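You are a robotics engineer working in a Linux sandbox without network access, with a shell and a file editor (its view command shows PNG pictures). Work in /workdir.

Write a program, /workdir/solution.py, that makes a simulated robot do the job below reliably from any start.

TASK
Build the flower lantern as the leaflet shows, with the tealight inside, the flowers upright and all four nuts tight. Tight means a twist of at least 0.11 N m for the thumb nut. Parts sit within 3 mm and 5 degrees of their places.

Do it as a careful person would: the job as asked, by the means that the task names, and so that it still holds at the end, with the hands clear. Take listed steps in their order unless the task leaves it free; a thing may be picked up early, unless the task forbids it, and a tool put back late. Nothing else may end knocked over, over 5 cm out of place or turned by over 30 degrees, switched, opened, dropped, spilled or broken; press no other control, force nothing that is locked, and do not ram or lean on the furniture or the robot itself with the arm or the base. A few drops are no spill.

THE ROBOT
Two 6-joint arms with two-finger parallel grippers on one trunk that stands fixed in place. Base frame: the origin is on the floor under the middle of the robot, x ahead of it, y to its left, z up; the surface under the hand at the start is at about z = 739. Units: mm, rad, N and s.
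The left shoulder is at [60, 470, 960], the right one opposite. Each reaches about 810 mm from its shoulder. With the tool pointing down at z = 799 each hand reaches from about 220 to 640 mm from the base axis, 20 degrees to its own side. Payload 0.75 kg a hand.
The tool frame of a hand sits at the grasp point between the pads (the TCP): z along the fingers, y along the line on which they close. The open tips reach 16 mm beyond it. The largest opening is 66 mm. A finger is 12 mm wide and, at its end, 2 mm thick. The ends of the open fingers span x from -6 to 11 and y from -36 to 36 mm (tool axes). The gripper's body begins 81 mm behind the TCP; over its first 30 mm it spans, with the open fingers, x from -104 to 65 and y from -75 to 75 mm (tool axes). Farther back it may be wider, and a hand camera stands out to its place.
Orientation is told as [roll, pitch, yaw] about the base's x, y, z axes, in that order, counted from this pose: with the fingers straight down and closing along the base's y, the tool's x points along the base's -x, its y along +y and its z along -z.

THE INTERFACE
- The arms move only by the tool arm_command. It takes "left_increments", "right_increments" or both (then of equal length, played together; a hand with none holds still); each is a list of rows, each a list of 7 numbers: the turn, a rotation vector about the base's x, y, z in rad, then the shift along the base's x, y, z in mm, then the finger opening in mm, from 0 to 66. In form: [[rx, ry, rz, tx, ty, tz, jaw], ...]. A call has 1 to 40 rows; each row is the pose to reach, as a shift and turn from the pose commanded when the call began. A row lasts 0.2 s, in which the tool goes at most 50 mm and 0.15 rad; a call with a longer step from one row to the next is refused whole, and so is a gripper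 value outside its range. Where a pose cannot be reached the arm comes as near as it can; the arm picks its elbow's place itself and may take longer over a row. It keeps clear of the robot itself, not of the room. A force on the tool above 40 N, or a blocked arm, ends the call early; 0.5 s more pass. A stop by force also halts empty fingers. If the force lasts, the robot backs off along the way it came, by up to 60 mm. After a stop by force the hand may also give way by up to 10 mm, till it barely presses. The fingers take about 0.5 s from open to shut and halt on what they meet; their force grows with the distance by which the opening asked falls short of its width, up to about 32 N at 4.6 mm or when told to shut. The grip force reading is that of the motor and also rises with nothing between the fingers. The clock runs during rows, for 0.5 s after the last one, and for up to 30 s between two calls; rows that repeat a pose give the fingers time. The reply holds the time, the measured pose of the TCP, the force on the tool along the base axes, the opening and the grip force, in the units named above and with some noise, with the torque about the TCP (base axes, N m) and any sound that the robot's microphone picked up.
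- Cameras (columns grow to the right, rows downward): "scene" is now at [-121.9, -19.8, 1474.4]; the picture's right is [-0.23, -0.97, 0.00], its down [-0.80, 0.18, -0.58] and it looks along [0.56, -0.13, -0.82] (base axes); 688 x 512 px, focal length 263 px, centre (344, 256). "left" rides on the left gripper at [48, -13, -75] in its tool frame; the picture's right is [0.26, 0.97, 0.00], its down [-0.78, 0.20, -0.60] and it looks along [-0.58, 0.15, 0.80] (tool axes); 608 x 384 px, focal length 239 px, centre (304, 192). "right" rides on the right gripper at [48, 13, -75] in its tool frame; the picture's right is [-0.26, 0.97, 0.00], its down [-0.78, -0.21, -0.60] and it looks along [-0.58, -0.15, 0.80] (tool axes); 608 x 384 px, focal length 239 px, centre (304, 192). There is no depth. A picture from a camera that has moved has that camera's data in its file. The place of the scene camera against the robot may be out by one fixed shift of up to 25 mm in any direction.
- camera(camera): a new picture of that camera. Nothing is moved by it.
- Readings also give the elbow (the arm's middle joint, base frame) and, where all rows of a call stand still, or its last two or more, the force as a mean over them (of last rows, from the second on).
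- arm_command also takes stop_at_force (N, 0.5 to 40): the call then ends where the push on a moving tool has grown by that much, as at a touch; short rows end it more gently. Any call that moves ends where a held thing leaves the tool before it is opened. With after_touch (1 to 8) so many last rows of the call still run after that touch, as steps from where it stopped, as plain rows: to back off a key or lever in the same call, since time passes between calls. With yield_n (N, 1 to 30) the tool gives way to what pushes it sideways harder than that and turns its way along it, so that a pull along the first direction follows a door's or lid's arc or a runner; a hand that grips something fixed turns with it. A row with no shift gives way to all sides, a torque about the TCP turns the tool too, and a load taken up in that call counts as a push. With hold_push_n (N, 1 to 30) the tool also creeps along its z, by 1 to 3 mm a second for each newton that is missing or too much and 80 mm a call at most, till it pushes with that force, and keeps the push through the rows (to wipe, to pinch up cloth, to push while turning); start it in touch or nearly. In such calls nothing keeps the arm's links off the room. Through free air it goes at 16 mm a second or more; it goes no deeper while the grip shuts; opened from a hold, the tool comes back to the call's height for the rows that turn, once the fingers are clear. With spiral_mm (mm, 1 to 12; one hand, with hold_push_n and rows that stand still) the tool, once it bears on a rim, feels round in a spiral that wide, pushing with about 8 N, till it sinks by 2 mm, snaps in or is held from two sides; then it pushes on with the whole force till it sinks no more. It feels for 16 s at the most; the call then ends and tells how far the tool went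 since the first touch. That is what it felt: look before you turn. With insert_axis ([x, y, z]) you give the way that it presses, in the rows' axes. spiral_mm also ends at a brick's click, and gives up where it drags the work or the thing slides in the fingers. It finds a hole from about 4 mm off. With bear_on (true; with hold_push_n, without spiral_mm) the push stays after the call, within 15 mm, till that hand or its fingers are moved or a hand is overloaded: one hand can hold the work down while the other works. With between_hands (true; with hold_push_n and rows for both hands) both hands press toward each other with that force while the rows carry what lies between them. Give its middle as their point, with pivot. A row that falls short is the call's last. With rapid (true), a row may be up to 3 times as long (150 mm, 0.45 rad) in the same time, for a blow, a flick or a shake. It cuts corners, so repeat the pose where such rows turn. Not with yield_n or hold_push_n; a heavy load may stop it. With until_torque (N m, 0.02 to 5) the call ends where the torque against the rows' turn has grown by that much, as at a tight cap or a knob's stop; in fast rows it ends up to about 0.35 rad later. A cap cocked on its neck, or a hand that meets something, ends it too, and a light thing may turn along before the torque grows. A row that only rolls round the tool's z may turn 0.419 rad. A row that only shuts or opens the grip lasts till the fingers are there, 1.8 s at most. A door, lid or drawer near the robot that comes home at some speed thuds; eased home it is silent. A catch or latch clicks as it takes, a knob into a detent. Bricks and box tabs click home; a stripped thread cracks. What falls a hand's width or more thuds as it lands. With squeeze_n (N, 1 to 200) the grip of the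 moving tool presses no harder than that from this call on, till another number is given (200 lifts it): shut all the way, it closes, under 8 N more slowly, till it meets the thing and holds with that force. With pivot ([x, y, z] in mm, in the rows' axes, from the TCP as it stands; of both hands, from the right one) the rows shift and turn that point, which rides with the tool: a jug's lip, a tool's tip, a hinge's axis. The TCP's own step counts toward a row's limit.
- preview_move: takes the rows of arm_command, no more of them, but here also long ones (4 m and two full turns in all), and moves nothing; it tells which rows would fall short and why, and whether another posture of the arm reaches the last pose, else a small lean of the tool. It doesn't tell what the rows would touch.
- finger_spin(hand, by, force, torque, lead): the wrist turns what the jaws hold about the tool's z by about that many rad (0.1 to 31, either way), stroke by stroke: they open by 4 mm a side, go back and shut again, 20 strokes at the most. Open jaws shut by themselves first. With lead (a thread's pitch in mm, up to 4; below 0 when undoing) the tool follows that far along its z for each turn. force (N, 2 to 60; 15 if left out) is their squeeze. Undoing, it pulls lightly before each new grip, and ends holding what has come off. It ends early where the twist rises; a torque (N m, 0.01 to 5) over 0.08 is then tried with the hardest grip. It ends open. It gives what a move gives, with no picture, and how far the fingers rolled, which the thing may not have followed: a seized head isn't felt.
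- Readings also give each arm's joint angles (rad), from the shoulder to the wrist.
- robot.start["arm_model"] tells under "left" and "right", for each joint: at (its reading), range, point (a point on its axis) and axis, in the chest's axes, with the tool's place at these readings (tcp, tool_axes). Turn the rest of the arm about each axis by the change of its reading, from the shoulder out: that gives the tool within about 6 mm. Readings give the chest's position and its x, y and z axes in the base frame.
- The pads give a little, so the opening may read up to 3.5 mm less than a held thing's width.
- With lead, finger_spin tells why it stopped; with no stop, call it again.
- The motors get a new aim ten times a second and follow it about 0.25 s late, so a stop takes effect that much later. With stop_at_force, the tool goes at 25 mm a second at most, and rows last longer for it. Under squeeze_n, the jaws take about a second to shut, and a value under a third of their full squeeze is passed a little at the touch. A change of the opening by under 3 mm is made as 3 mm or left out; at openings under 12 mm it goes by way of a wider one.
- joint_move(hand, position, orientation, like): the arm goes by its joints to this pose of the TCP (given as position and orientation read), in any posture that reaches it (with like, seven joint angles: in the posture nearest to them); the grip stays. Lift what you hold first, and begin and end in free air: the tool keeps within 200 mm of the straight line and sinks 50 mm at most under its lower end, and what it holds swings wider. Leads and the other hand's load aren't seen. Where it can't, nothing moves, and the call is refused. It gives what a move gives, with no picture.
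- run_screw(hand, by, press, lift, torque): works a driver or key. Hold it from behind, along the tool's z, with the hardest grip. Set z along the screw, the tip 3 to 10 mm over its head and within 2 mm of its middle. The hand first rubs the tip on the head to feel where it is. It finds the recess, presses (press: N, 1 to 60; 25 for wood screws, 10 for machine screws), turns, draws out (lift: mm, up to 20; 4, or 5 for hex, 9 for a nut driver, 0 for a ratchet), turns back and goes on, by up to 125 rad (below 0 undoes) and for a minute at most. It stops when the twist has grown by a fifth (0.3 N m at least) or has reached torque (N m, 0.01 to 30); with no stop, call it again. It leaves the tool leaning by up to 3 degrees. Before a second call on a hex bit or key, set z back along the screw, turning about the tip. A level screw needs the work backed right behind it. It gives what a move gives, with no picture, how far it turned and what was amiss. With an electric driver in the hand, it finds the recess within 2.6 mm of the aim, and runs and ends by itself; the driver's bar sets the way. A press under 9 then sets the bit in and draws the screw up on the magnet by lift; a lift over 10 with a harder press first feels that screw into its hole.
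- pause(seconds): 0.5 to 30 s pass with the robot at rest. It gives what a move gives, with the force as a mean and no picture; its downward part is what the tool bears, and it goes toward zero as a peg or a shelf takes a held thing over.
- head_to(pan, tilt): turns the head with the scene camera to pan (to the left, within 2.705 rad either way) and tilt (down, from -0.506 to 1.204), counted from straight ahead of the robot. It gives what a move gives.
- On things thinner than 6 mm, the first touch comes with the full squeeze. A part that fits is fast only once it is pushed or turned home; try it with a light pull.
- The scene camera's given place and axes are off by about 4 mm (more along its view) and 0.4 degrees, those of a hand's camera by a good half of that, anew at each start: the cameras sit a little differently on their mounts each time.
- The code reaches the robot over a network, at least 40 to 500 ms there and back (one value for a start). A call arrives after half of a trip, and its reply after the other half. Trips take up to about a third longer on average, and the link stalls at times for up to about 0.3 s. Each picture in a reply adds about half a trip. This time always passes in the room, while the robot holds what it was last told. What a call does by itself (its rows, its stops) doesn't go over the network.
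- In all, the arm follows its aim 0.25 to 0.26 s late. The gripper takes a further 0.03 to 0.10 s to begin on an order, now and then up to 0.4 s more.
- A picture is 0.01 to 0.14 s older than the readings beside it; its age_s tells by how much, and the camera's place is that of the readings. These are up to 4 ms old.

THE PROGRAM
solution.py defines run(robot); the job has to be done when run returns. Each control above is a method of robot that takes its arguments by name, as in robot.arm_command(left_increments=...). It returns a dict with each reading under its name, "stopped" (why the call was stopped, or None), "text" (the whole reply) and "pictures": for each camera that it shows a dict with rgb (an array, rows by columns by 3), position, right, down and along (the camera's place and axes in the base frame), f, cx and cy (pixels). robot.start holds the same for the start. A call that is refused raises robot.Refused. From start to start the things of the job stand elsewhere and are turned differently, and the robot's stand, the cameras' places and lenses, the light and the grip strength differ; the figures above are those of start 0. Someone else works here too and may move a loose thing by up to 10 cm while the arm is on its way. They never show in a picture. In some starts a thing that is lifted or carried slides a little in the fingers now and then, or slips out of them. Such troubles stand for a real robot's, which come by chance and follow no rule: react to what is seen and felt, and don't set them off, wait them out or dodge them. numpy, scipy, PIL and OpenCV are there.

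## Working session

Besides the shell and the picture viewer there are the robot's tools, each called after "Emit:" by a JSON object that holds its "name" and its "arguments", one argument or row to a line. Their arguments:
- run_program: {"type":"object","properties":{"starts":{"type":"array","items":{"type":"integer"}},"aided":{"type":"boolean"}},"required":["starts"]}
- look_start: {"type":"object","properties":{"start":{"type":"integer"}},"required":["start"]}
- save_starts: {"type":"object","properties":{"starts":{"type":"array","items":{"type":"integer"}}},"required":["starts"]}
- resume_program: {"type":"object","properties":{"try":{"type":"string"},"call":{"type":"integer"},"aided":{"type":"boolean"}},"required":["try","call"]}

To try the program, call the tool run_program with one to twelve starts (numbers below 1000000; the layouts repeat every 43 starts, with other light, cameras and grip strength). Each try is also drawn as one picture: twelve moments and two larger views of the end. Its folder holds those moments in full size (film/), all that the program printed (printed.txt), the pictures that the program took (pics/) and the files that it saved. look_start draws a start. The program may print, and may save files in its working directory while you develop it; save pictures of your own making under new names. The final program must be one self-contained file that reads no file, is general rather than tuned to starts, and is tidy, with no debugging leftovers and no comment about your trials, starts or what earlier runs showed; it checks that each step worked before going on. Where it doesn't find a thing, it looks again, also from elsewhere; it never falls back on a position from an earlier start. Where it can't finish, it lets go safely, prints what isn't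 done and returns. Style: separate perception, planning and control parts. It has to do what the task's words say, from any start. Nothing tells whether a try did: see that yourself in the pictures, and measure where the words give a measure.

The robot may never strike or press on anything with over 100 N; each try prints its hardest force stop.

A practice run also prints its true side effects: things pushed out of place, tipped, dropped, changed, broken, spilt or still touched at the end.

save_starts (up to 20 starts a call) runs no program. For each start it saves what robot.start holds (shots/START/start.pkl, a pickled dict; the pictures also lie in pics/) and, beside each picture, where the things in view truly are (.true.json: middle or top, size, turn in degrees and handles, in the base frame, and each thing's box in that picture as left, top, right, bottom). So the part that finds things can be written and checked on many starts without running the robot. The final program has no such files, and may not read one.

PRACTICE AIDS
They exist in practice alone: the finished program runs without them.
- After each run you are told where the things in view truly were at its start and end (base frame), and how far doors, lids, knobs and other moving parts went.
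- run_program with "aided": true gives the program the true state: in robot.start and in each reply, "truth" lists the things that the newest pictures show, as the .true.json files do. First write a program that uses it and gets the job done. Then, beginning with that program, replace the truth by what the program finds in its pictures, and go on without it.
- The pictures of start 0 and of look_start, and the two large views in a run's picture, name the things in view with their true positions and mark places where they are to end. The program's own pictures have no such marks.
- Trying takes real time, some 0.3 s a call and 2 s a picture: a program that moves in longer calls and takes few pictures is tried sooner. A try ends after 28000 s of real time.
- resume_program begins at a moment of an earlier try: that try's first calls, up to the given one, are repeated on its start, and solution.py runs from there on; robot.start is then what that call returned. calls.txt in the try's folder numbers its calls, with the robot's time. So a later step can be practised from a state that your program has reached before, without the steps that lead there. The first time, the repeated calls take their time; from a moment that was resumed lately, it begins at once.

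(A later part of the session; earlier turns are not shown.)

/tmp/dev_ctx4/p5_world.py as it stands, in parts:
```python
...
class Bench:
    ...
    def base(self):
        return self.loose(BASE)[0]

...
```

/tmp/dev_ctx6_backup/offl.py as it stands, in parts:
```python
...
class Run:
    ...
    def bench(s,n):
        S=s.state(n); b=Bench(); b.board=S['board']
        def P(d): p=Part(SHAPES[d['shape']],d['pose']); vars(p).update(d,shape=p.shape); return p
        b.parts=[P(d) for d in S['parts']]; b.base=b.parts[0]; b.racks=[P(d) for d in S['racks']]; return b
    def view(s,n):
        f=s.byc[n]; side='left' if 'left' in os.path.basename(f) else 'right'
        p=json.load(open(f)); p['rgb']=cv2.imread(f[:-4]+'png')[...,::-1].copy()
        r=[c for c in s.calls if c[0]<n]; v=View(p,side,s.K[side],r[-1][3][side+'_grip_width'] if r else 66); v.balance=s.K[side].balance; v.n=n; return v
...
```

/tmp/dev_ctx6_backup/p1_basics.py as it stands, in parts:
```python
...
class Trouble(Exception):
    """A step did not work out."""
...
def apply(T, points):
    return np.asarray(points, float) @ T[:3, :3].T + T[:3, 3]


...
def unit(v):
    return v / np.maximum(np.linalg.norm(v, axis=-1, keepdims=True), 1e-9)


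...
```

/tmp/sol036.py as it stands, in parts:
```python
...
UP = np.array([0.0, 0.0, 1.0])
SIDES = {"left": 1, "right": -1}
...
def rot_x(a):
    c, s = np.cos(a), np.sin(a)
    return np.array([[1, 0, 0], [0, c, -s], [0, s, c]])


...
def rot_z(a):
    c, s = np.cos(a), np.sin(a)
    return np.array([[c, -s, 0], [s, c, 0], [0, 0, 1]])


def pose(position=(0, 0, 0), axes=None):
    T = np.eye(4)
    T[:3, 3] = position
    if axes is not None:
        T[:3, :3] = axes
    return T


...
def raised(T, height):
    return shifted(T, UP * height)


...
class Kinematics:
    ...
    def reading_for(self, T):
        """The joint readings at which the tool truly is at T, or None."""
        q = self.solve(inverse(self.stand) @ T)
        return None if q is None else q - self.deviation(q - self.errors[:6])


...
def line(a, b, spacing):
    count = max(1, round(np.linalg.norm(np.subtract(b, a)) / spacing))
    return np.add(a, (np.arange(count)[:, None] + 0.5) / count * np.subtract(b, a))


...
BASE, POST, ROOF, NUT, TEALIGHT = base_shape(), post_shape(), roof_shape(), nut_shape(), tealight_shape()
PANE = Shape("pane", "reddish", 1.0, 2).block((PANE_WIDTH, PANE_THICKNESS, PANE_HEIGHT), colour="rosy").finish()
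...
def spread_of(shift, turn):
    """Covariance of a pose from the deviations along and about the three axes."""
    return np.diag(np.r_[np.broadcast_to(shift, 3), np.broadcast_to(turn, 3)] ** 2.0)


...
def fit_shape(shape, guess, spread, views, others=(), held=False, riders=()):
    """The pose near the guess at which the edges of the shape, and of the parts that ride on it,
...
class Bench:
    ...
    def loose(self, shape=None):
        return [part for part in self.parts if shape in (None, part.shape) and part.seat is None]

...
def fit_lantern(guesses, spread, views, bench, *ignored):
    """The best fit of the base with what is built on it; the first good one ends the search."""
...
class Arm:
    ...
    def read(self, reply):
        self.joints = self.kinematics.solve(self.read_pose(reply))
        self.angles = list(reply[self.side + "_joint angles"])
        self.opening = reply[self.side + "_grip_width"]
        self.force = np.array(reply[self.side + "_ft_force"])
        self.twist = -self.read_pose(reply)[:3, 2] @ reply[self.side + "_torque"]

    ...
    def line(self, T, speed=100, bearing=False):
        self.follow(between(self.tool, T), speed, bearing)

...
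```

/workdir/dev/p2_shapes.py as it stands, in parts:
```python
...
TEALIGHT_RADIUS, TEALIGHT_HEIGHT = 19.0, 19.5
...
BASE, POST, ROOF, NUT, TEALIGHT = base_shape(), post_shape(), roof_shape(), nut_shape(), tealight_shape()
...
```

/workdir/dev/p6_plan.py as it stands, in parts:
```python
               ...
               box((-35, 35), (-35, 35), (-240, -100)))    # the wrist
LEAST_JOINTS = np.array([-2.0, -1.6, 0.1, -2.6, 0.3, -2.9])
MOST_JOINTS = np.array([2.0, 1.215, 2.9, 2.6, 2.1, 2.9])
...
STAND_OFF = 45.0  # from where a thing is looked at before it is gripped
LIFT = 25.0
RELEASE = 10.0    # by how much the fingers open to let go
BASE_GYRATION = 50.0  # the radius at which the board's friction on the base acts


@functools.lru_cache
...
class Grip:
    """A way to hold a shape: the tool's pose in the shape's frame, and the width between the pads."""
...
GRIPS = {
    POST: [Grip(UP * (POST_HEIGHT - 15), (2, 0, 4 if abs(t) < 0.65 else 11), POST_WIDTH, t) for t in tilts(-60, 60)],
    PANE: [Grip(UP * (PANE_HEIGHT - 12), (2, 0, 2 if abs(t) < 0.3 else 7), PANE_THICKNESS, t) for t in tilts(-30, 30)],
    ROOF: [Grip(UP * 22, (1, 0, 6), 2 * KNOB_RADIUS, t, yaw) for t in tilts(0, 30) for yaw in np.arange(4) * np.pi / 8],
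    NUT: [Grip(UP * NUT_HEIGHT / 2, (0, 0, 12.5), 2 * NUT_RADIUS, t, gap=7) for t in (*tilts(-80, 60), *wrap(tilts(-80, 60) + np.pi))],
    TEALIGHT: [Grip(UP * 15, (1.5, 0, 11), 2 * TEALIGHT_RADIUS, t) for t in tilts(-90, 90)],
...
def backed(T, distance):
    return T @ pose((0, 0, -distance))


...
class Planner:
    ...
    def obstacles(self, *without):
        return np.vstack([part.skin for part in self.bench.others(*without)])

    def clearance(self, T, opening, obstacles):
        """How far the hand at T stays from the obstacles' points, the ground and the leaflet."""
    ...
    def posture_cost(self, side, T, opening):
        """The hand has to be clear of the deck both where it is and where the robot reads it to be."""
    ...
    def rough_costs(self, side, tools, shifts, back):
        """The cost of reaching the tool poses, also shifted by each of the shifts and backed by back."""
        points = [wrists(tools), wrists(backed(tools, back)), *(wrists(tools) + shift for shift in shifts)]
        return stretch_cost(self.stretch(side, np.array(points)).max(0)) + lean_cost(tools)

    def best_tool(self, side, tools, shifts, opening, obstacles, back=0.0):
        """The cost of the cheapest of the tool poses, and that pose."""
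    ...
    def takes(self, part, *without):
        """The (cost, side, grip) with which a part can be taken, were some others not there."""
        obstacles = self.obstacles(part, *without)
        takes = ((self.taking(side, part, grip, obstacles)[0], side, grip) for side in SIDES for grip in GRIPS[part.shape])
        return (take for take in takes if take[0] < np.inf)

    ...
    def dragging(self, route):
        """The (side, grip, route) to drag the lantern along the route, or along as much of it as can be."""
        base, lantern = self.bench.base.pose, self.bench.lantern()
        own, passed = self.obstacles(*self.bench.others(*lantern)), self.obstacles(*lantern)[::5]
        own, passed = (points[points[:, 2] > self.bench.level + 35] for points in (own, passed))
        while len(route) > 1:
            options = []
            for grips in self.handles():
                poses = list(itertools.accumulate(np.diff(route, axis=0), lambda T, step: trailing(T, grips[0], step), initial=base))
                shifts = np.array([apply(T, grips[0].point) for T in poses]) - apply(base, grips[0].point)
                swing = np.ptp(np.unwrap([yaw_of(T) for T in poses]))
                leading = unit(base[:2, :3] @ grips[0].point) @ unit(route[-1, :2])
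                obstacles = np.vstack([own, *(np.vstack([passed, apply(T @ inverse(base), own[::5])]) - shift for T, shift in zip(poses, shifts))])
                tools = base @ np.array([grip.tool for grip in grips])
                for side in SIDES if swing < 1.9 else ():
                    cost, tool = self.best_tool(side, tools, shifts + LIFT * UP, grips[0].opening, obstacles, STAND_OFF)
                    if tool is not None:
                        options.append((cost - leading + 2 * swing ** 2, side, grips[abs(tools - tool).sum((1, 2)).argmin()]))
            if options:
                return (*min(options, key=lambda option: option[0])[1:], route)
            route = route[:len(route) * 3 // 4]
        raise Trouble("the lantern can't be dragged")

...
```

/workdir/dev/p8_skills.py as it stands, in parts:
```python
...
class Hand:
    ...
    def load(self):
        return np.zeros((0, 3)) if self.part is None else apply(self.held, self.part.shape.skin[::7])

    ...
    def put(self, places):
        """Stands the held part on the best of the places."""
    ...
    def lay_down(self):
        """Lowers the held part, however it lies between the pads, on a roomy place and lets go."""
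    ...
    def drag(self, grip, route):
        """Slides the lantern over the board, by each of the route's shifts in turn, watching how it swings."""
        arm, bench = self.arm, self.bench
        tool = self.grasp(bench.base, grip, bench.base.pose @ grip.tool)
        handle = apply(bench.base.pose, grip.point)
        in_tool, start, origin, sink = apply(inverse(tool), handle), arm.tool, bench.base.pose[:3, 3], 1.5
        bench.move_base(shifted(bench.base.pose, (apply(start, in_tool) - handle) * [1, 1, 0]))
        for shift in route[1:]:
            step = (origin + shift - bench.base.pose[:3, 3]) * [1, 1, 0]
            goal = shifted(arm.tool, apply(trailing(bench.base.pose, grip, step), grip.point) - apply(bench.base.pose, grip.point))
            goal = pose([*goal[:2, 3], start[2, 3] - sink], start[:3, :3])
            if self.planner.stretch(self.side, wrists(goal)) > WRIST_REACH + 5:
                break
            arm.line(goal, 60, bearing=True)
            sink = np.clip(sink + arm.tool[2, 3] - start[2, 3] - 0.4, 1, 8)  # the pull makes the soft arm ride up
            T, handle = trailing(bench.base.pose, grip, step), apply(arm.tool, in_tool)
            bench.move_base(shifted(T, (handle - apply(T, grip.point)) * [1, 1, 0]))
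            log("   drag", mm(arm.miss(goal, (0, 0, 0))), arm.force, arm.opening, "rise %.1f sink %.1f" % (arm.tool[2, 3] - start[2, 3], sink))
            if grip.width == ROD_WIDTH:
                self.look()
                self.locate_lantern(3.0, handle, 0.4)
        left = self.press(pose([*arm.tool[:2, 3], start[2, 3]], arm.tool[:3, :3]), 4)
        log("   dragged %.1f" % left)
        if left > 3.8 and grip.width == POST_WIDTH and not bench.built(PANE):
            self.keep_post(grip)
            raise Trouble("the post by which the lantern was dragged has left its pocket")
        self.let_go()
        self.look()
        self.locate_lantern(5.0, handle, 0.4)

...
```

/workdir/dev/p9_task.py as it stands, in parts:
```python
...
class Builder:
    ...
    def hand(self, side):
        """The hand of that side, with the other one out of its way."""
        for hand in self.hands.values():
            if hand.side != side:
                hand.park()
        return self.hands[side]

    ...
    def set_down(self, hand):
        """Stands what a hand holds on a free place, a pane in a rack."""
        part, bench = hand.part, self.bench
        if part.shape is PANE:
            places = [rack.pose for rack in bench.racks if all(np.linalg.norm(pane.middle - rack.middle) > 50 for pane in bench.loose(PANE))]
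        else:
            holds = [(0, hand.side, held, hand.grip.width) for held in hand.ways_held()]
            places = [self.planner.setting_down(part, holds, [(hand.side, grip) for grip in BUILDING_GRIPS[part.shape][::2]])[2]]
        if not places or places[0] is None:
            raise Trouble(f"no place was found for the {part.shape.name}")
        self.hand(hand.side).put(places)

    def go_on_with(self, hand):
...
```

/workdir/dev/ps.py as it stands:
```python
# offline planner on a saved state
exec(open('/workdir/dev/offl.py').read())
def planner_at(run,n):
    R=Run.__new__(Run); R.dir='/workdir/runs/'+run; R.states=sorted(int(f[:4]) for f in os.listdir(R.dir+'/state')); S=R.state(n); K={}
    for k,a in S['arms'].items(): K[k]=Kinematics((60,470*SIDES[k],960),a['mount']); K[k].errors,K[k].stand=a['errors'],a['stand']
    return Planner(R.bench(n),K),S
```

View /workdir/runs/038_start121/film.png

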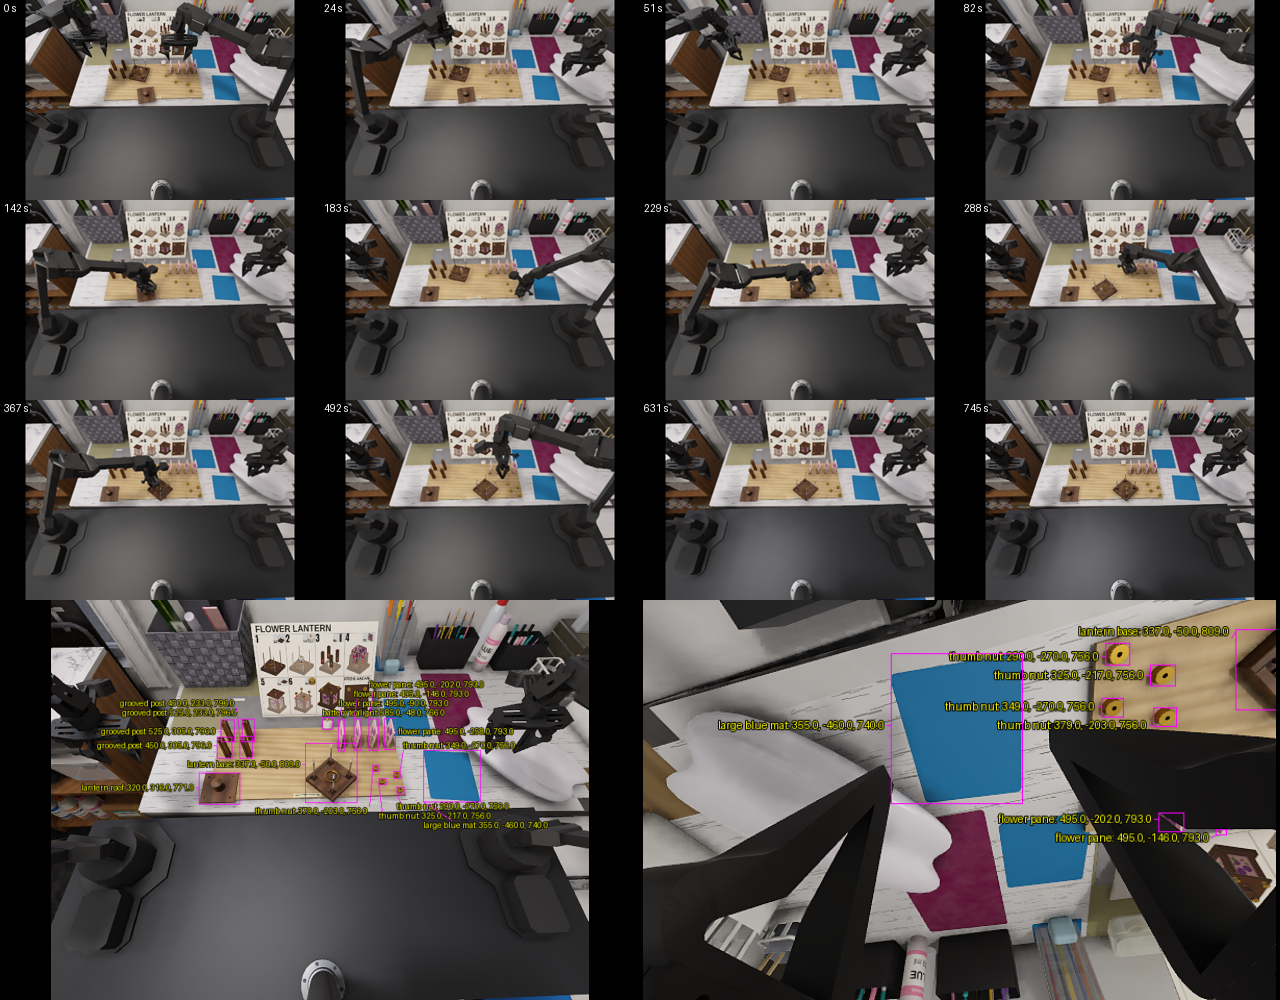

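```bash
cd /workdir; export OMP_NUM_THREADS=1 OPENBLAS_NUM_THREADS=1; grep -n "def symmetries" -A12 dev/p2_shapes.py; grep -n "SHIFT\|BUILD" runs/031_start78/log.txt | head -5 | cut -c1-150; cat > /tmp/d121.py <<'E'
exec(open('/workdir/dev/ps.py').read())
np.set_printoptions(precision=2,suppress=True,linewidth=150)
P,S=planner_at('038_start121',294)
t=P.bench.loose(TEALIGHT)[0]
ob=P.obstacles(t)
res=[]
for side in SIDES:
  for tilt in np.radians(np.arange(-90,91,5)):
    for depth in (11,):
     for roll in (0,-0.15,0.15,-0.3,0.3):
      g=Grip(UP*15,(1.5,0,depth),2*TEALIGHT_RADIUS,tilt)
      tools=t.pose@np.array([pose(UP*15,rot_z(a)@rot_x(roll))@pose(-UP*15) for a in np.arange(48)*np.pi/24])@g.tool
      c=P.rough_costs(side,tools,[LIFT*UP],STAND_OFF)
      for k in np.flatnonzero(c<np.inf):
        T=tools[k]
        room=min(P.clearance(backed(T,d),g.opening,ob) for d in (0,22,45))
        if room>0:
            res.append((side,round(np.degrees(tilt)),roll,k,round(c[k],1),round(room,1),[P.kinematics[side].reading_for(U) for U in (T,backed(T,45))],max(P.posture_cost(side,U,g.opening) for U in (T,backed(T,45),raised(T,25)))))
print(len(res))
for r in [r for r in res if r[2]==0][:6]: print(r)
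for r in sorted([r for r in res if r[-1]<np.inf],key=lambda r:-r[5])[:12]: print(r[:6],r[-1])
E
python3 /tmp/d121.py
```

```text
186:def symmetries(shape, upright=False):
187-    """The poses at which a shape looks as it does at the origin."""
188-    count = shape.turns or 24
189-    turns = [standing(0, 0, 0, k * 2 * np.pi / count) for k in range(count)]
190-    if shape is POST and not upright:
191-        turns += [pose(UP * shape.height, rot_x(np.pi)) @ turn for turn in turns]
192-    return np.array(turns)
193-
194-
195-# Cuts through a finger: z, the two ends in x, and its inner and outer face from the pad's plane.
196-FINGER_CUTS = ((16, -1, 6, 0, 2), (0, -8, 11, 1, 11), (-20, -16, 17, 2, 19), (-48, -29, 27, 5, 24), (-75, -22, 22, 5, 24))
197-FINGERTIP = 16.0
198-FULL_OPENING = 66.0
56:  62   88 SHIFT roof (304.9 76.7 748.9 yaw 8.1 tilt 0.1) -> (322.1 313.9 747.8 yaw -0.3 tilt 0.0) left 0 0.6
71:  81  142 SHIFT nut (398.9 -125.6 748.2 yaw 0.0 tilt 0.5) -> (289.3 -271.0 747.8 yaw -0.3 tilt 0.0) right 0 2.5
122: 171  278 SHIFT tealight (576.9 -50.7 748.0 yaw 0.3 tilt 27.3) -> (306.5 178.9 747.8 yaw -0.3 tilt 0.0) left 70 30.5
136: 188  303 BUILD tealight (300.2 169.4 747.6 yaw 29.7 tilt 0.1) seat 0 left 5
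159: 212  334 BUILD post (527.0 302.5 748.0 yaw 89.5 tilt 0.2) seat 3 left 25
59
('left', -65, 0, np.int64(19), np.float64(7.0), np.float64(9.4), [array([-0.76,  1.23,  0.67, -0.16,  0.45,  3.01]), array([-0.76,  1.  ,  1.03, -0.23,  0.33,  3.1 ])], inf)
('left', 65, 0, np.int64(41), np.float64(8.6), np.float64(12.7), [array([-0.68,  1.28,  0.62, -0.77,  0.55,  0.58]), array([-0.65,  1.05,  0.99, -1.  ,  0.48,  0.85])], inf)
('left', 65, 0, np.int64(42), np.float64(7.6), np.float64(15.0), [array([-0.72,  1.24,  0.66, -0.5 ,  0.47,  0.27]), array([-0.7 ,  1.02,  1.02, -0.71,  0.37,  0.5 ])], inf)
('left', 65, 0, np.int64(43), np.float64(7.3), np.float64(17.8), [array([-0.76,  1.24,  0.65, -0.15,  0.47, -0.13]), array([-0.76,  1.01,  1.01, -0.23,  0.34, -0.05])], inf)
('left', 70, 0, np.int64(41), np.float64(8.1), np.float64(1.1), [array([-0.69,  1.23,  0.76, -1.04,  0.42,  0.86]), array([-0.66,  1.03,  1.1 , -1.36,  0.39,  1.22])], inf)
('left', 70, 0, np.int64(42), np.float64(7.2), np.float64(15.1), [array([-0.73,  1.2 ,  0.8 , -0.71,  0.31,  0.48]), array([-0.71,  0.99,  1.13, -1.13,  0.24,  0.91])], inf)
('left', 70, 0.15, np.int64(41), np.float64(7.7), np.float64(11.0)) 22.284875636593526
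```

```bash
cd /workdir; export OMP_NUM_THREADS=1 OPENBLAS_NUM_THREADS=1; python3 - <<'E'
import pickle,glob
f=sorted(glob.glob('/workdir/shots/*/start.pkl'))[0]
s=pickle.load(open(f,'rb'))
m=s['arm_model']['left']
print([j['range'] for j in m['joints']] if 'joints' in m else m)
E
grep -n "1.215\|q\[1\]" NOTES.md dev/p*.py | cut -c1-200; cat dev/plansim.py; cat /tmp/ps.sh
```

```text
{'at': [0.90181, 0.27646, 0.0, 1.3563, -0.00052, 1.52455, 0.90076], 'range': [[-3.05433, 3.05433], [-1.81514, 1.22173], [0.0, 0.0], [0.03491, 3.10669], [-3.05433, 3.05433], [-1.8326, 2.19911], [-3.05433, 3.05433]], 'point': [[60.0, 470.0, -48.0], [60.0, 470.0, 0.0], [60.0, 470.0, 0.0], [146.3, 360.8, 272.4], [270.1, 204.2, 260.0], [332.0, 125.9, 253.8], [331.0, 127.3, 149.0]], 'axis': [[0.0, 0.0, -1.0], [0.7845, 0.6202, 0.0], [0.0, 0.0, 0.0], [0.7845, 0.6202, 0.0], [-0.619, 0.783, 0.0619], [0.7845, 0.6201, 0.0006], [0.0093, -0.0126, 0.9999]], 'slides': [False, False, False, False, False, False, False], 'tcp': [330.2, 128.5, 54.1], 'tool_axes': [[-1.0, 0.0003, 0.0085], [0.0004, 0.9999, 0.0126], [-0.0085, 0.0126, -0.9999]]}
dev/p1_basics.py:147:        R = rot_z(q[0]) @ rot_y(q[1])
dev/p6_plan.py:12:MOST_JOINTS = np.array([2.0, 1.215, 2.9, 2.6, 2.1, 2.9])
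dev/p6_plan.py:142:        return 0.15 * q[5] ** 2 + 0.3 * q[3] ** 2 + (max(q[1] - 1.12, 0) / 0.02) ** 2
# offline: planning on true layouts with teleporting hands
exec(open('/workdir/dev/lib.py').read())
from tab import truth
NAMES={'lantern base':BASE,'battery tealight':TEALIGHT,'lantern roof':ROOF,'grooved post':POST,'flower pane':PANE,'thumb nut':NUT}
VERB='-v' in sys.argv
def log(*a):
    if VERB: print('   ',*a)
rng=np.random.default_rng(0)
class FakeArm:
    def __init__(s,r,side): s.side=side; s.kinematics=Kinematics((60,470*SIDES[side],960),np.eye(4))
Arm=FakeArm
class Hand:
    def __init__(s,arm,planner): s.side=arm.side; s.planner=planner; s.bench=planner.bench; s.part=None
    def park(s): pass
    def take(s,part,grip):
        t=s.planner.taking(s.side,part,grip,s.planner.obstacles(part))[1]; assert t is not None
        s.part,s.grip,s.held=part,grip,grip.held; s.tilt=np.degrees(np.arccos(-t[2,2]))
    def placing(s,places): return places[0]
    def put(s,places):
        tool=s.planner.putting(s.side,s.part.shape,places,s.held,s.grip.width,s.planner.obstacles(s.part))[1]; s.part.pose=tool@s.held
        s.part.pose=shifted(at_rest(s.part,places[0][2,3]),np.r_[rng.normal(size=2)*1.5,0]); ACT.append(s.side[0]+':'+s.part.shape.name[:3]+'(%.0f,%.0f)'%(s.tilt,np.degrees(s.grip.tilt))); s.part=None
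    def build(s,seat):
        p=s.part; p.seat=seat; p.pose=s.bench.seat_pose(p.shape,seat); p.tight=True; s.part=None
        ACT.append(p.shape.name[0].upper() if p.shape is not PANE else 'F')
        s.bench.move_base(moved(s.bench.base.pose,rng.normal(size=6)*np.array([1,1,0,0,0,0.01])*(3 if p.shape is NUT else 1)))
    def drag(s,grip,route):
        T=T0=s.bench.base.pose
        for st in np.diff(route,axis=0): T=trailing(T,grip,st)
        s.bench.move_base(moved(T,rng.normal(size=6)*[2,2,0,0,0,0.03])); ACT.append('%s:DRAG(%d,%d,%d)'%(s.side[0],*s.bench.base.pose[:2,3],np.degrees(wrap(yaw_of(T)-yaw_of(T0)))))
def layout(n):
    T=truth(n); B=Builder(None); bench=B.bench
    b=[t for t in T if 'board' in t['name']]
    c=b[0]['centre'] if b else [min(t['centre'][0] for t in T if 'post' in t['name'])-25,max(t['centre'][1] for t in T if 'post' in t['name'])-275]
    bench.board=standing(c[0],c[1],750.4)
    for t in T:
        sh=NAMES.get(t['name'])
        if sh is None: continue
        R=rot_z(np.radians(t['yaw'])); tl=np.radians(t['tilt'])
        if not sh.turns and 0.1<tl<3: R=rot(tl*np.cross(UP,bench.outward(np.array(t['centre'])))) if tl<1.4 else rot_z(np.pi*('-f' in sys.argv))@R@rot_x(tl)
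        if not sh.turns and tl>=3: R=rot_x(np.pi)
        P=pose(t['centre']-R@sh.middle,R)
        if sh.turns: P[2,3]=750.4
        if sh is BASE: bench.base.pose=P
        else: bench.parts.append(Part(sh,P))
        if sh is PANE: bench.racks.append(Part(RACK,P))
    if bench.missing(NUT): bench.parts.append(Part(NUT,standing(c[0]-100,c[1]-120,750.4) if n!=3 else standing(504,-323,750.4)))
    return B
MAPS=[]
def drawmap(b,text):
    im=np.full((300,480,3),255,np.uint8); f=lambda p:np.int32(np.c_[240-(p[:,1]-b.board[1,3])*0.6,150-(p[:,0]-b.board[0,3])*0.6])
    cv2.polylines(im,[f(apply(b.board,np.array([[150,320,0],[-150,320,0],[-150,-320,0],[150,-320,0]])))],True,(0,0,0))
    for p in b.parts+b.racks: cv2.fillConvexPoly(im,cv2.convexHull(f(p.skin)),{BASE:(0,80,160),ROOF:(0,160,0),NUT:(0,200,255),PANE:(255,0,255),TEALIGHT:(200,200,0)}.get(p.shape,(90,90,90)))
    for s in (1,-1): cv2.circle(im,tuple(map(int,f(np.array([[60,470*s,0]]))[0])),int(585*.6),(255,0,0))
    cv2.putText(im,text,(4,16),0,0.6,(0,0,255),2); return im
if __name__=='__main__':
  for n in [int(a) for a in sys.argv[1:] if a.isdigit()] or range(43):
    B=layout(n); ACT=[]; t=time.time(); err=''; p0=B.bench.base.pose[:2,3].copy()
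    try:
        for k in range(45):
            if not B.undone(): break
            B.step()
    except Trouble as e:
        err='!!!! '+str(e); P=B.planner
        for p in B.bench.loose():
            if p.shape.name in str(e):
                o=P.obstacles(p); ok=lambda o:[(s[0],round(np.degrees(g.tilt))) for s in SIDES for g in GRIPS[p.shape] if P.taking(s,p,g,o)[0]<np.inf]
                rough=[(s[0],round(np.degrees(g.tilt))) for s in SIDES for g in GRIPS[p.shape] if P.rough_costs(s,p.pose@symmetries(p.shape)@g.tool,[LIFT*UP],STAND_OFF).min()<np.inf]
                err+='\n      %s takes %d alone %d rough %s'%(txt(p.pose),len(ok(o)),len(ok(o[:1]+1000)),rough[:1]+rough[-1:])
        if '-m' in sys.argv: MAPS.append(drawmap(B.bench,str(n)))
    print(n,'(%d,%d) (%d,%d)'%(*B.bench.board[:2,3],*p0),' '.join(ACT).replace('P P P P','PPPP').replace('F F F F','FFFF'),err,'UNDONE' if B.undone() else '','%.0fs'%(time.time()-t),flush=True)
  if MAPS: mont(MAPS,'/tmp/map%s.png'%sys.argv[-1],4)
export OMP_NUM_THREADS=1 OPENBLAS_NUM_THREADS=1; cd /workdir; A=("$@"); h=$(( (${#A[@]}+1)/2 ))
(python3 dev/plansim.py ${A[@]:0:$h} > /tmp/a.txt 2>&1 &  python3 dev/plansim.py ${A[@]:$h} > /tmp/b.txt 2>&1; wait); cat /tmp/a.txt /tmp/b.txt | sed 's/DRAG/D/g; s/nut/n/g; s/N N/NN/g; s/N N/NN/g; s/no way was found to//; s/\.00//g; s/^\([0-9]*\) ([^)]*) ([^)]*)/\1/'| cut -c1-330
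```

```bash
cd /workdir; grep -n "^BASE_SIDE\|^ROOF_SIDE\|ROD_TOP\b.*=\|^NUT_\|^KNOB" dev/p2_shapes.py | cut -c1-160; grep -h "DRAG" runs/03[3568]_*/log.txt | sed 's/.*\(left\|right\) //' | awk '{print $(NF-1)}' | sort | uniq -c; grep "DRAG" runs/03[13568]_*/log.txt | grep "1[0-9][0-9]\.[0-9]*\] -\?[0-9]*$" | cut -c1-170
```

```text
131:BASE_SIDE, BASE_TOP, POCKET_FLOOR, RING_TOP = 120.0, 20.0, 14.0, 28.0
132:ROD_WIDTH, ROD_TOP = 4.8, 119.0
135:ROOF_SIDE, ROOF_PLATE, KNOB_RADIUS = 112.0, 5.0, 15.0
136:NUT_RADIUS, NUT_HEIGHT, NUT_BORE, NUT_COUNTERSINK = 10.0, 11.5, 2.75, 3.5
147:        shape.drum(ROD_WIDTH / 2, ROD_TOP - 12 - BASE_TOP, place + UP * BASE_TOP, "any", rims=False)
      6 128.]
     48 65.]
     32 85.]
runs/035_start26/log.txt: 983 1355 DRAG (334.5 -73.0 748.5 yaw -12.6 tilt 0.3) [40. 40.  0.] 3 of 3 right [  0.   0. 128.] 5
runs/035_start26/log.txt:1102 1532 DRAG (334.1 -71.7 747.8 yaw -12.7 tilt 0.5) [40. 40.  0.] 3 of 3 right [  0.   0. 128.] 5
runs/038_start87/log.txt: 658  894 DRAG (411.1 -72.1 749.7 yaw -58.8 tilt 0.4) [  0. -20.   0.] 2 of 2 right [  0.   0. 128.] 5
runs/038_start87/log.txt: 782 1066 DRAG (412.6 -83.3 752.2 yaw -60.7 tilt 0.4) [-20. 260.   0.] 14 of 14 left [  0.   0. 128.] 30
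runs/038_start96/log.txt: 650  885 DRAG (400.2 -24.0 750.2 yaw 3.6 tilt 0.1) [ 40. 180.   0.] 10 of 10 left [  0.   0. 128.] 20
runs/038_start96/log.txt: 923 1256 DRAG (437.4 137.9 750.9 yaw -6.4 tilt 0.6) [-40.  40.   0.] 3 of 3 left [  0.   0. 128.] 0
```

```bash
cd /workdir; for r in "038_start96 650 675" "038_start96 923 940" "038_start87 658 670" "038_start87 782 810"; do set -- $r; awk -v a=$2 -v b=$3 '$1>=a && $1<=b' runs/$1/log.txt | grep "drag\|DRAG" | cut -c1-130 | head -12; done
```

```text
 650  885 DRAG (400.2 -24.0 750.2 yaw 3.6 tilt 0.1) [ 40. 180.   0.] 10 of 10 left [  0.   0. 128.] 20
 657  894    drag [ 1.5  6.3 -6.9 17.1  6.3  0.4] [  5.9 -12.    1.2] 30.4 rise 5.4 sink 6.5
 658  895    drag [ 5.5  7.6 -7.4 23.3  6.3  7.2] [ 1.3 -9.2  1.3] 30.4 rise 0.9 sink 7.0
 659  897    drag [ 2.3  8.7 -9.2 30.7 10.   4.4] [ 2.2 -9.3  0.8] 30.4 rise 2.2 sink 8.0
 660  898    drag [  1.6   8.3 -10.3  28.9  11.9  -0.3] [  3.9 -11.6   2.5] 30.4 rise 2.3 sink 8.0
 661  900    drag [  1.6   8.7 -10.5  31.4  11.6  -4. ] [  5.1 -10.6   2.9] 30.4 rise 2.5 sink 8.0
 662  901    drag [  1.    9.2 -10.5  31.4  13.9  -1. ] [ 2.8 -8.5  1.6] 30.4 rise 2.5 sink 8.0
 663  903    drag [  0.1   8.7 -11.   35.6  12.7  -0.6] [  4.1 -10.2   3.1] 30.4 rise 3.0 sink 8.0
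 664  905    drag [ -0.6   8.1 -10.7  31.5  13.3  -0.9] [ 5.2 -9.9  2.3] 30.4 rise 2.7 sink 8.0
 665  906    drag [ 3.3 10.5 -8.3 19.   8.9 18. ] [-9.6  0.3  5.6] 30.4 rise 0.3 sink 7.9
 666  908    dragged -0.7
 923 1256 DRAG (437.4 137.9 750.9 yaw -6.4 tilt 0.6) [-40.  40.   0.] 3 of 3 left [  0.   0. 128.] 0
 931 1298    drag [ -3.6   4.5 -11.5  25.   28.    2.6] [ 9.2 -8.6  5. ] 29.8 rise 10.0 sink 8.0
 932 1299    drag [ -7.    7.1 -23.8  47.9  55.6   5.1] [ 7.6 -8.2 16. ] 29.8 rise 15.8 sink 8.0
 933 1301    dragged 12.6
 937 1304 TROUBLE <run_path>.Trouble: the lantern is not where it was ['work', 'step', 'step', 'move_lantern', 'drag', 'locate_lan
 658  894 DRAG (411.1 -72.1 749.7 yaw -58.8 tilt 0.4) [  0. -20.   0.] 2 of 2 right [  0.   0. 128.] 5
 665  904    drag [  2.3  -5.5  -2.2 -13.6   1.   -0.4] [ 6.1 11.5  0.6] 30.0 rise 0.7 sink 1.8
 666  905    dragged -0.1
 782 1066 DRAG (412.6 -83.3 752.2 yaw -60.7 tilt 0.4) [-20. 260.   0.] 14 of 14 left [  0.   0. 128.] 30
 789 1079    drag [ 2.6  3.9 -2.2  6.9  2.6 11.8] [  6.5 -12.2  -1.8] 30.7 rise 0.7 sink 1.8
 790 1080    drag [ 5.9  5.9 -3.1 11.  -8.7  5.9] [  4.1 -11.3  -0.8] 30.7 rise 1.2 sink 2.7
 791 1082    drag [ 4.5  4.7 -3.9  8.7 -3.2  6.3] [ 2.8 -4.7 -5.8] 30.7 rise 1.3 sink 3.5
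 792 1084    drag [ 6.1  8.8 -4.3 19.8 -4.   4.8] [-0.9 -7.5  7.2] 30.7 rise 0.7 sink 3.9
 793 1086    drag [ 4.5  5.4 -4.2 15.3  5.3 12.3] [  5.4 -11.   -1.7] 30.7 rise 0.4 sink 3.8
 794 1087    drag [ 3.2  7.2 -4.1 11.9  3.6 10.1] [  5.3 -10.   -0.4] 30.7 rise 0.3 sink 3.7
 795 1088    drag [ 2.6  7.5 -4.6 13.1  6.3 11.8] [ 5.9 -9.3 -2.4] 30.7 rise 0.8 sink 4.2
 796 1090    drag [ -4.2   4.2 -12.6  24.2  19.2  -2.5] [ 7.5 -7.2  2.2] 30.4 rise 8.4 sink 8.0
 797 1092    drag [  2.   12.5 -17.9  33.4  23.9   6.2] [ 2.4 -8.5  5.9] 30.4 rise 9.9 sink 8.0
 798 1094    drag [ -3.4   6.7 -18.2  31.6  31.8   3.1] [ 3.6 -5.9  6.9] 30.4 rise 10.2 sink 8.0
 799 1095    drag [  2.7  11.3 -16.9  28.4  26.   19.1] [-0.6 -6.2  8. ] 30.4 rise 8.9 sink 8.0
```

```bash
cd /workdir; export OMP_NUM_THREADS=1 OPENBLAS_NUM_THREADS=1; cat > /tmp/e2.py <<'E'
from dev.sub import sub
sub('p6_plan.py',"LEAST_JOINTS = np.array([-2.0, -1.6, 0.1, -2.6, 0.3, -2.9])","LEAST_JOINTS = np.array([-2.0, -1.6, 0.1, -2.6, 0.2, -2.9])")
sub('p6_plan.py',"(max(q[1] - 1.12, 0) / 0.02) ** 2\n","(max(q[1] - 1.12, 0) / 0.02) ** 2 + (max(0.35 - q[4], 0) / 0.05) ** 2\n")
sub('p6_plan.py',"BASE_GYRATION = 50.0  # the radius at which the board's friction on the base acts\n",
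"BASE_GYRATION = 50.0   # the radius at which the board's friction on the base acts\nTIPPING_HEIGHT = 100.0  # pulled above it, the lantern tips unless the pads face the way that it goes\n")
sub('p6_plan.py','''                tools = base @ np.array([grip.tool for grip in grips])
                for side in SIDES if swing < 1.9 else ():
                    cost, tool = self.best_tool(side, tools, shifts + LIFT * UP, grips[0].opening, obstacles, STAND_OFF)
''','''                tools = base @ np.array([grip.tool for grip in grips])
                steady = (abs(tools[:, :3, 1] @ unit(np.diff(route, axis=0)).T) > 0.8).all(1) | (grips[0].point[2] < TIPPING_HEIGHT)
                for side in SIDES if swing < 1.9 and steady.any() else ():
                    cost, tool = self.best_tool(side, tools[steady], shifts + LIFT * UP, grips[0].opening, obstacles, STAND_OFF)
''')
sub('p8_skills.py','''            arm.line(goal, 60, bearing=True)
            sink = np.clip(sink + arm.tool[2, 3] - start[2, 3] - 0.4, 1, 8)  # the pull makes the soft arm ride up
''','''            before = arm.tool
            arm.line(goal, 60, bearing=True)
            rise = arm.tool[2, 3] - start[2, 3]
            if may_tip and rise > 6.5:
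                arm.line(before, 25, bearing=True)
                break
            sink = np.clip(sink + rise - 0.4, 1, 3 if may_tip else 8)  # the pull makes the soft arm ride up
''')
sub('p8_skills.py','''        handle = apply(bench.base.pose, grip.point)
''','''        handle, may_tip = apply(bench.base.pose, grip.point), grip.point[2] > TIPPING_HEIGHT
''')
sub('p9_task.py','''        if not places or places[0] is None:
            raise Trouble(f"no place was found for the {part.shape.name}")
        self.hand(hand.side).put(places)
''','''        if places and places[0] is not None:
            return self.hand(hand.side).put(places)
        if part.shape is not PANE:
            self.hand(hand.side).lay_down()
        raise Trouble(f"no place was found to stand the {part.shape.name} on")
''')
E
PYTHONPATH=$PYTHONPATH:/workdir python3 /tmp/e2.py; grep -n "def unit" -A3 dev/p1_basics.py
cat > /tmp/d121.py <<'E'
exec(open('/workdir/dev/ps.py').read())
for call in (62,235,294,352):
  P,S=planner_at('038_start121',call)
  t=P.bench.loose(TEALIGHT)[0]
  print([(round(c,1),s,round(np.degrees(g.tilt))) for c,s,g in P.takes(t)])
for r,c,route in (('038_start96',923,[[0,0,0],[-20,20,0],[-40,40,0]]),('038_start87',782,[[0,20*k,0] for k in range(8)]+[[-20,160+20*k,0] for k in range(5)])):
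  P,S=planner_at(r,c); s,g,rt=P.dragging(np.array(route,float)); print(s,np.degrees(g.tilt),(P.bench.base.pose@g.tool)[:3,1].round(2),len(rt))
E
python3 /tmp/d121.py
```

```text
90:def unit(v):
91-    return v / np.maximum(np.linalg.norm(v, axis=-1, keepdims=True), 1e-9)
92-
93-
[]
[(np.float64(24.7), 'left', 70)]
[(np.float64(24.2), 'left', 70)]
[(np.float64(24.6), 'left', 70)]
left 0.0 [-0.28  0.96  0.01] 3
right 29.999999999999996 [-0.49  0.87 -0.01] 9
```

```bash
cd /workdir; for r in runs/03[568]_*; do n=$(awk '/BUILD roof/{f=1} /BUILD nut|SHIFT nut|DRAG/{if(f)exit} f&&/   in /{c++} END{print c+0}' $r/log.txt); echo -n "${r#runs/}:$n "; done; echo; awk '/BUILD roof/{f=1} f{print; if(++c>34)exit}' runs/038_start96/log.txt | cut -c1-135
```

```text
035_start13:5 035_start14:1 035_start17:1 035_start18:1 035_start19:2 035_start21:1 035_start22:1 035_start25:1 035_start26:1 035_start27:1 035_start30:5 035_start5:2 036_start152:1 036_start153:1 036_start31:1 036_start32:1 036_start33:1 036_start36:1 036_start37:0 036_start38:2 036_start39:12 036_start40:1 036_start41:1 036_start42:1 038_start115:4 038_start121:0 038_start129:1 038_start141:1 038_start188:1 038_start195:1 038_start37:5 038_start57:1 038_start60:5 038_start87:1 038_start94:1 038_start96:22 
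 428  588 BUILD roof (379.6 290.8 751.1 yaw 11.4 tilt 0.3) seat 0 left 15
 431  598    locate roof (379.9 291.0 750.2 yaw 11.4 tilt 0.3) [ 0.2  0.2 -0.9 -3.4 -7.5  1.4] 0.80 907
 431  598         true [382.0, 294.0, 771.0] 12.0 0 mine-true [-2.2 -3.   0.2]
 434  602    at grip [ 0.2  0.3 -0.1  6.2  2.   4.1]
 435  603    width 30.4
 436  603    gripped [-0.1 -0.1 -0.5 -2.3 -1.1 -0.5] 0.79 564
 438  604    held [-0.1  0.   0.1  1.6 -2.2  0.3] 0.79 564
 438  604         true [381.0, 294.0, 794.0] 12.0 0 mine-true [-2.9 -2.8  0.5]
 440  608    held [ 0.2 -0.  -0.  -0.9 -1.3 -1.4] 0.73 564
 440  608         true [366.0, -42.0, 907.0] 6.0 0 mine-true [-2.2 -2.1  1.1]
 440  608    lantern (398.0 -12.6 745.4 yaw 4.1 tilt 0.1) [  3.1  -0.3  -1.2  -7.3   1.5 -18.9] 0.68 628
 440  608         true [397.0, -12.0, 809.0] 95.0 0 mine-true [ 1.1 -0.6 -4.1]
 443  611    held [ -0.6  -0.1   0.3  -0.2 -12.    0.5] 0.79 567
 443  611         true [401.0, -11.0, 890.0] 4.0 1 mine-true [-2.  -2.7  0.8]
 443  611    lantern (396.9 -11.2 745.3 yaw 3.6 tilt 0.0) [-1.2  1.3 -0.1 -1.3 -0.2 -8. ] 0.58 63
 443  611         true [397.0, -12.0, 809.0] 95.0 0 mine-true [-0.1  0.8 -4.2]
 447  615    above [-0.4  0.2 -1.9 15.   7.5  6. ] [ 5.9 -9.1  4.4] [ 0.21 -0.86  0.59  0.11  0.89 -1.01]
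 448  617    in 4.8 [-7.  10.3  6. ]
 451  619    held [ 0.   0.2 -0.3 -3.   1.7  0.5] 0.78 561
 451  619         true [399.0, -8.0, 891.0] 4.0 1 mine-true [-2.1 -2.6  0.1]
 451  619    lantern (396.9 -11.2 745.3 yaw 3.6 tilt 0.0) [ 0.   0.   0.   0.1 -0.7  0. ] 0.00 0
 451  619         true [397.0, -12.0, 809.0] 95.0 0 mine-true [-0.1  0.8 -4.2]
 453  622    above [-0.8  0.9 -2.   0.9  4.9 -2.6] [ 1.3 -1.5  9.3] [-0.04  0.84  3.75  0.15 -2.1  -0.55]
 454  623    in 4.0 [-0.1 -0.9 16.8]
 457  626    held [ 0.4 -0.  -0.8 -1.9 10.  -2.8] 0.77 558
 457  626         true [400.0, -10.0, 895.0] 4.0 0 mine-true [-2.6 -2.1  0. ]
 457  626    lantern (396.9 -11.2 745.3 yaw 3.6 tilt 0.0) [ 0.   0.   0.   0.1 -0.7  0. ] 0.00 0
 457  626         true [397.0, -13.0, 809.0] 95.0 0 mine-true [-0.1  1.8 -4.2]
 460  630    above [-0.1  0.2 -1.7  1.2  4.   1.7] [-1.7 -0.2 10.9] [ 0.49  7.4   3.59  1.05 -2.13 -3.31]
 461  632    in 4.5 [-2.  -0.9 19.7]
 464  635    held [-0.1 -0.1 -0.2  2.  -2.8 -1.9] 0.76 561
 464  635         true [401.0, -11.0, 890.0] 4.0 0 mine-true [-2.2 -2.4  0.6]
 464  635    lantern (396.9 -11.2 745.3 yaw 3.6 tilt 0.0) [ 0.   0.   0.   0.1 -0.7  0. ] 0.00 0
 464  635         true [398.0, -13.0, 809.0] 95.0 0 mine-true [-1.1  1.8 -4.2]
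 468  639    above [-0.3 -0.2 -1.8 13.7  8.8 -0.8] [ 4.6 -7.4  4.9] [0.49 8.18 0.52 1.32 2.75 0.1 ]
```

```bash
cd /workdir; export OMP_NUM_THREADS=1 OPENBLAS_NUM_THREADS=1; cat dev/offl.py | head -50; grep -n "def fit_lantern" -A16 dev/p5z_find.py; grep -n "def swung" -A6 dev/p*.py
```

```text
# offline access to a dev run: state, views
exec(open('/workdir/dev/lib.py').read())
import json,re
SHAPES={s.name:s for s in (BASE,POST,ROOF,NUT,TEALIGHT,PANE,RACK,BOARD)}
class Run:
    def __init__(s,run):
        s.dir='/workdir/runs/'+run; s.calls=pickle.load(open(s.dir+'/calls.pkl','rb')); s.states=sorted(int(f[:4]) for f in os.listdir(s.dir+'/state'))
        S=s.state(s.states[0]); s.K={}
        for k,a in S['arms'].items(): K=s.K[k]=Kinematics((60,470*SIDES[k],960),a['mount']); K.errors,K.stand=a['errors'],a['stand']; K.balance=a['balance']
        s.pics={int(os.path.basename(f).split('_')[0]):f for f in glob.glob(s.dir+'/pics/*.json') if 'true' not in f and 'scene' not in f}
        s.cams=[int(l.split()[0]) for l in open(s.dir+'/calls.txt') if l.split()[-1]=='camera']
        s.pics=sorted((json.load(open(f)).get('time_s',int(os.path.basename(f).split('_')[0])),os.path.getmtime(f),f) for f in glob.glob(s.dir+'/pics/*.json') if 'true' not in f and not os.path.basename(f).startswith('000_'))
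        s.cams=s.cams[len(s.cams)-len(s.pics):]; s.byc=dict(zip(s.cams,[p[2] for p in s.pics]))
    def state(s,n): return pickle.load(open(s.dir+'/state/%04d.pkl'%max(k for k in s.states if k<=n),'rb'))
    def bench(s,n):
        S=s.state(n); b=Bench(); b.board=S['board']
        def P(d): p=Part(SHAPES[d['shape']],d['pose']); vars(p).update(d,shape=p.shape); return p
        b.parts=[P(d) for d in S['parts']]; b.base=b.parts[0]; b.racks=[P(d) for d in S['racks']]; return b
    def view(s,n):
        f=s.byc[n]; side='left' if 'left' in os.path.basename(f) else 'right'
        p=json.load(open(f)); p['rgb']=cv2.imread(f[:-4]+'png')[...,::-1].copy()
        r=[c for c in s.calls if c[0]<n]; v=View(p,side,s.K[side],r[-1][3][side+'_grip_width'] if r else 66); v.balance=s.K[side].balance; v.n=n; return v
    def views(s,a,b): return [s.view(n) for n in s.cams if a<=n<=b]
def crop(v,c,r=45,size=400,text=None):
    p,d=v.project(np.array(c,float)); rp=r*v.f/d; s=size/2/rp; M=np.array([[s,0,size/2-p[0]*s],[0,s,size/2-p[1]*s]])
    im=cv2.warpAffine(v.rgb[...,::-1].copy(),M,(size,size),flags=cv2.INTER_CUBIC); im=((im/255.)**0.6*255).astype(np.uint8)
    cv2.putText(im,text or str(v.n),(4,16),0,0.55,(0,255,255),2); return im
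173:def fit_lantern(guesses, spread, views, bench, *ignored):
174-    """The best fit of the base with what is built on it; the first good one ends the search."""
175-    best, others, riders = Fit(None, None), bench.others(*bench.lantern(), *ignored), bench.riders()
176-    for T in guesses:
177-        near = views if len(views) < 3 else nearest_views(views, apply(T, BASE.middle), 5)
178-        fit = fit_shape(BASE, levelled(T), spread, near, others, riders=riders)
179-        log("   lantern", txt(fit.pose), mm(difference(fit.pose, bench.base.pose)), "%.2f %d" % (fit.support, fit.seen))
180-        if best.pose is None or fit.support > best.support + 0.02:
181-            best = fit
182-        if best.support > (0.58 if bench.built(ROOF) else 0.68):
183-            break
184-    return best
185-
186-
187-def find_lantern(views, votes, bench):
188-    """Finds the base, with what is built on it, where it was or else anywhere."""
189-    last = bench.base.pose
dev/p5z_find.py:167:def swung(T, pivot, most):
dev/p5z_find.py-168-    """T, and T turned ever farther about an upright axis through the pivot."""
dev/p5z_find.py-169-    angles = sorted(0.12 * np.arange(-int(most / 0.12), int(most / 0.12) + 1), key=abs)
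dev/p5z_find.py-170-    return [standing(*pivot, angle) @ pose(-np.array(pivot)) @ T for angle in angles]
dev/p5z_find.py-171-
dev/p5z_find.py-172-
dev/p5z_find.py-173-def fit_lantern(guesses, spread, views, bench, *ignored):
```

```bash
cd /workdir; export OMP_NUM_THREADS=1 OPENBLAS_NUM_THREADS=1; cat > /tmp/rz.py <<'E'
exec(open('/workdir/dev/offl.py').read())
np.set_printoptions(precision=1,suppress=True,linewidth=150)
def log(*a): pass
num=lambda s:np.array([float(x) for x in re.findall(r'-?\d+\.?\d*',s)])
for run in sys.argv[1:]:
    L=open('/workdir/runs/%s/log.txt'%run).read().split('\n')
    try: i=next(k for k,l in enumerate(L) if 'BUILD roof' in l)
    except StopIteration: continue
    j=next(k for k in range(i,len(L)) if '   lantern' in L[k])
    call=int(L[j].split()[0]); old=num(L[j].split('(')[1].split('yaw')[0]); err=num(L[j+1].split('mine-true')[1])
    h=next(k for k in range(j,len(L)) if '   held' in L[k]); herr=num(L[h+1].split('mine-true')[1])
    R=Run(run); b=R.bench(int(L[i].split()[0])); v=R.view(max(c for c in R.cams if c<=call))
    roof=b.loose(ROOF)[0]; tr=num(L[j-1].split('true')[1].split(']')[0]); 
    k=next(k for k in range(i,len(L)) if 'gripped' in L[k])
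    side=v.side; tilt=np.radians(float(L[i].split()[-1]))
    out=[]
    best=max((fit_shape(ROOF,g.held,spread_of([1.5,1,1.5],[.01,.03,.03]),[v],held=True) for g in GRIPS[ROOF] if abs(g.tilt-tilt)<1e-3),key=lambda f:f.support)
    roof.pose=v.tool@best.pose
    for sz in (1.0,2.5):
        f=fit_lantern([b.base.pose],spread_of([4,4,sz],[0.003,0.003,0.05]),[v],b)
        out.append('%s %.2f %d sd %s'%(err+f.pose[:3,3]-old-herr,f.support,f.seen,np.sqrt(np.diag(f.spread))[2].round(2)))
    n=sum('   in ' in l for l in L[i:next((k for k in range(i+1,len(L)) if 'sites' in L[k]),len(L))])
    print(run[4:],side[0],n,'|'.join(out),flush=True)
E
python3 /tmp/rz.py 038_start96 036_start39 035_start13 035_start30 038_start115 038_start37 038_start60 035_start19 035_start5 036_start38 038_start129 038_start141 038_start188 038_start57 038_start94 036_start31 036_start32 036_start33 2>&1 | tail -20
```

```text
start96 l 22 [ 3.2  2.1 -5. ] 0.69 638 sd 0.34|[ 3.4  2.3 -5.2] 0.68 637 sd 0.36
start39 l 12 [0.6 3.4 0.9] 0.85 1228 sd 0.44|[0.4 3.2 0.6] 0.86 1228 sd 0.48
start13 r 5 [ 1.5  2.1 -1.4] 0.83 733 sd 0.39|[ 1.5  2.1 -1.3] 0.83 732 sd 0.42
start30 l 5 [ 2.3  0.4 -2.9] 0.81 779 sd 0.4|[ 2.8  0.5 -3.5] 0.81 780 sd 0.42
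start115 l 4 [ 1.  -1.9 -2. ] 0.84 796 sd 0.58|[ 1.  -2.2 -2.1] 0.84 795 sd 0.68
start37 l 5 [ 0.6 -0.8 -0.7] 0.93 918 sd 0.24|[ 0.5 -0.9 -0.8] 0.93 920 sd 0.25
start60 l 5 [ 2.1 -1.  -2.1] 0.71 632 sd 0.43|[ 2.4 -0.9 -2.5] 0.73 633 sd 0.47
start19 r 2 [ 0.9  0.7 -0.5] 0.85 770 sd 0.47|[ 1.   0.5 -0.3] 0.85 771 sd 0.52
start5 r 2 [ 0.2  0.3 -1.4] 0.79 1233 sd 0.27|[ 0.2  0.3 -1.4] 0.79 1233 sd 0.28
start38 l 2 [ 2.3 -0.2 -2.6] 0.79 895 sd 0.46|[ 2.3 -0.2 -2.7] 0.79 894 sd 0.51
start129 l 1 [-1.7  0.3 -0.2] 0.76 1376 sd 0.2|[-1.7  0.3 -0.2] 0.76 1375 sd 0.2
start141 l 1 [ 1.1 -0.3 -0.5] 0.83 609 sd 0.35|[ 0.7 -0.4 -0.1] 0.83 602 sd 0.36
start188 l 1 [0.2 0.8 0.1] 0.80 786 sd 0.46|[ 1.6  1.3 -1.5] 0.81 786 sd 0.5
start57 l 1 [-0.5 -0.8 -2.1] 0.73 899 sd 0.32|[-0.6 -0.9 -2.2] 0.74 900 sd 0.34
start94 r 1 [ 1.   0.  -1.4] 0.76 1242 sd 0.22|[ 1.  -0.1 -1.5] 0.76 1241 sd 0.22
start31 r 1 [ 0.   1.2 -0.3] 0.90 1149 sd 0.28|[-0.1  1.3 -0.3] 0.90 1150 sd 0.3
start32 l 1 [-0.1 -0.3 -0.1] 0.83 617 sd 0.27|[ 0.1 -0.2 -0.3] 0.83 617 sd 0.28
start33 l 1 [-0.8 -0.9 -1.9] 0.84 1063 sd 0.48|[-0.6 -0.8 -1.7] 0.84 1063 sd 0.53
```

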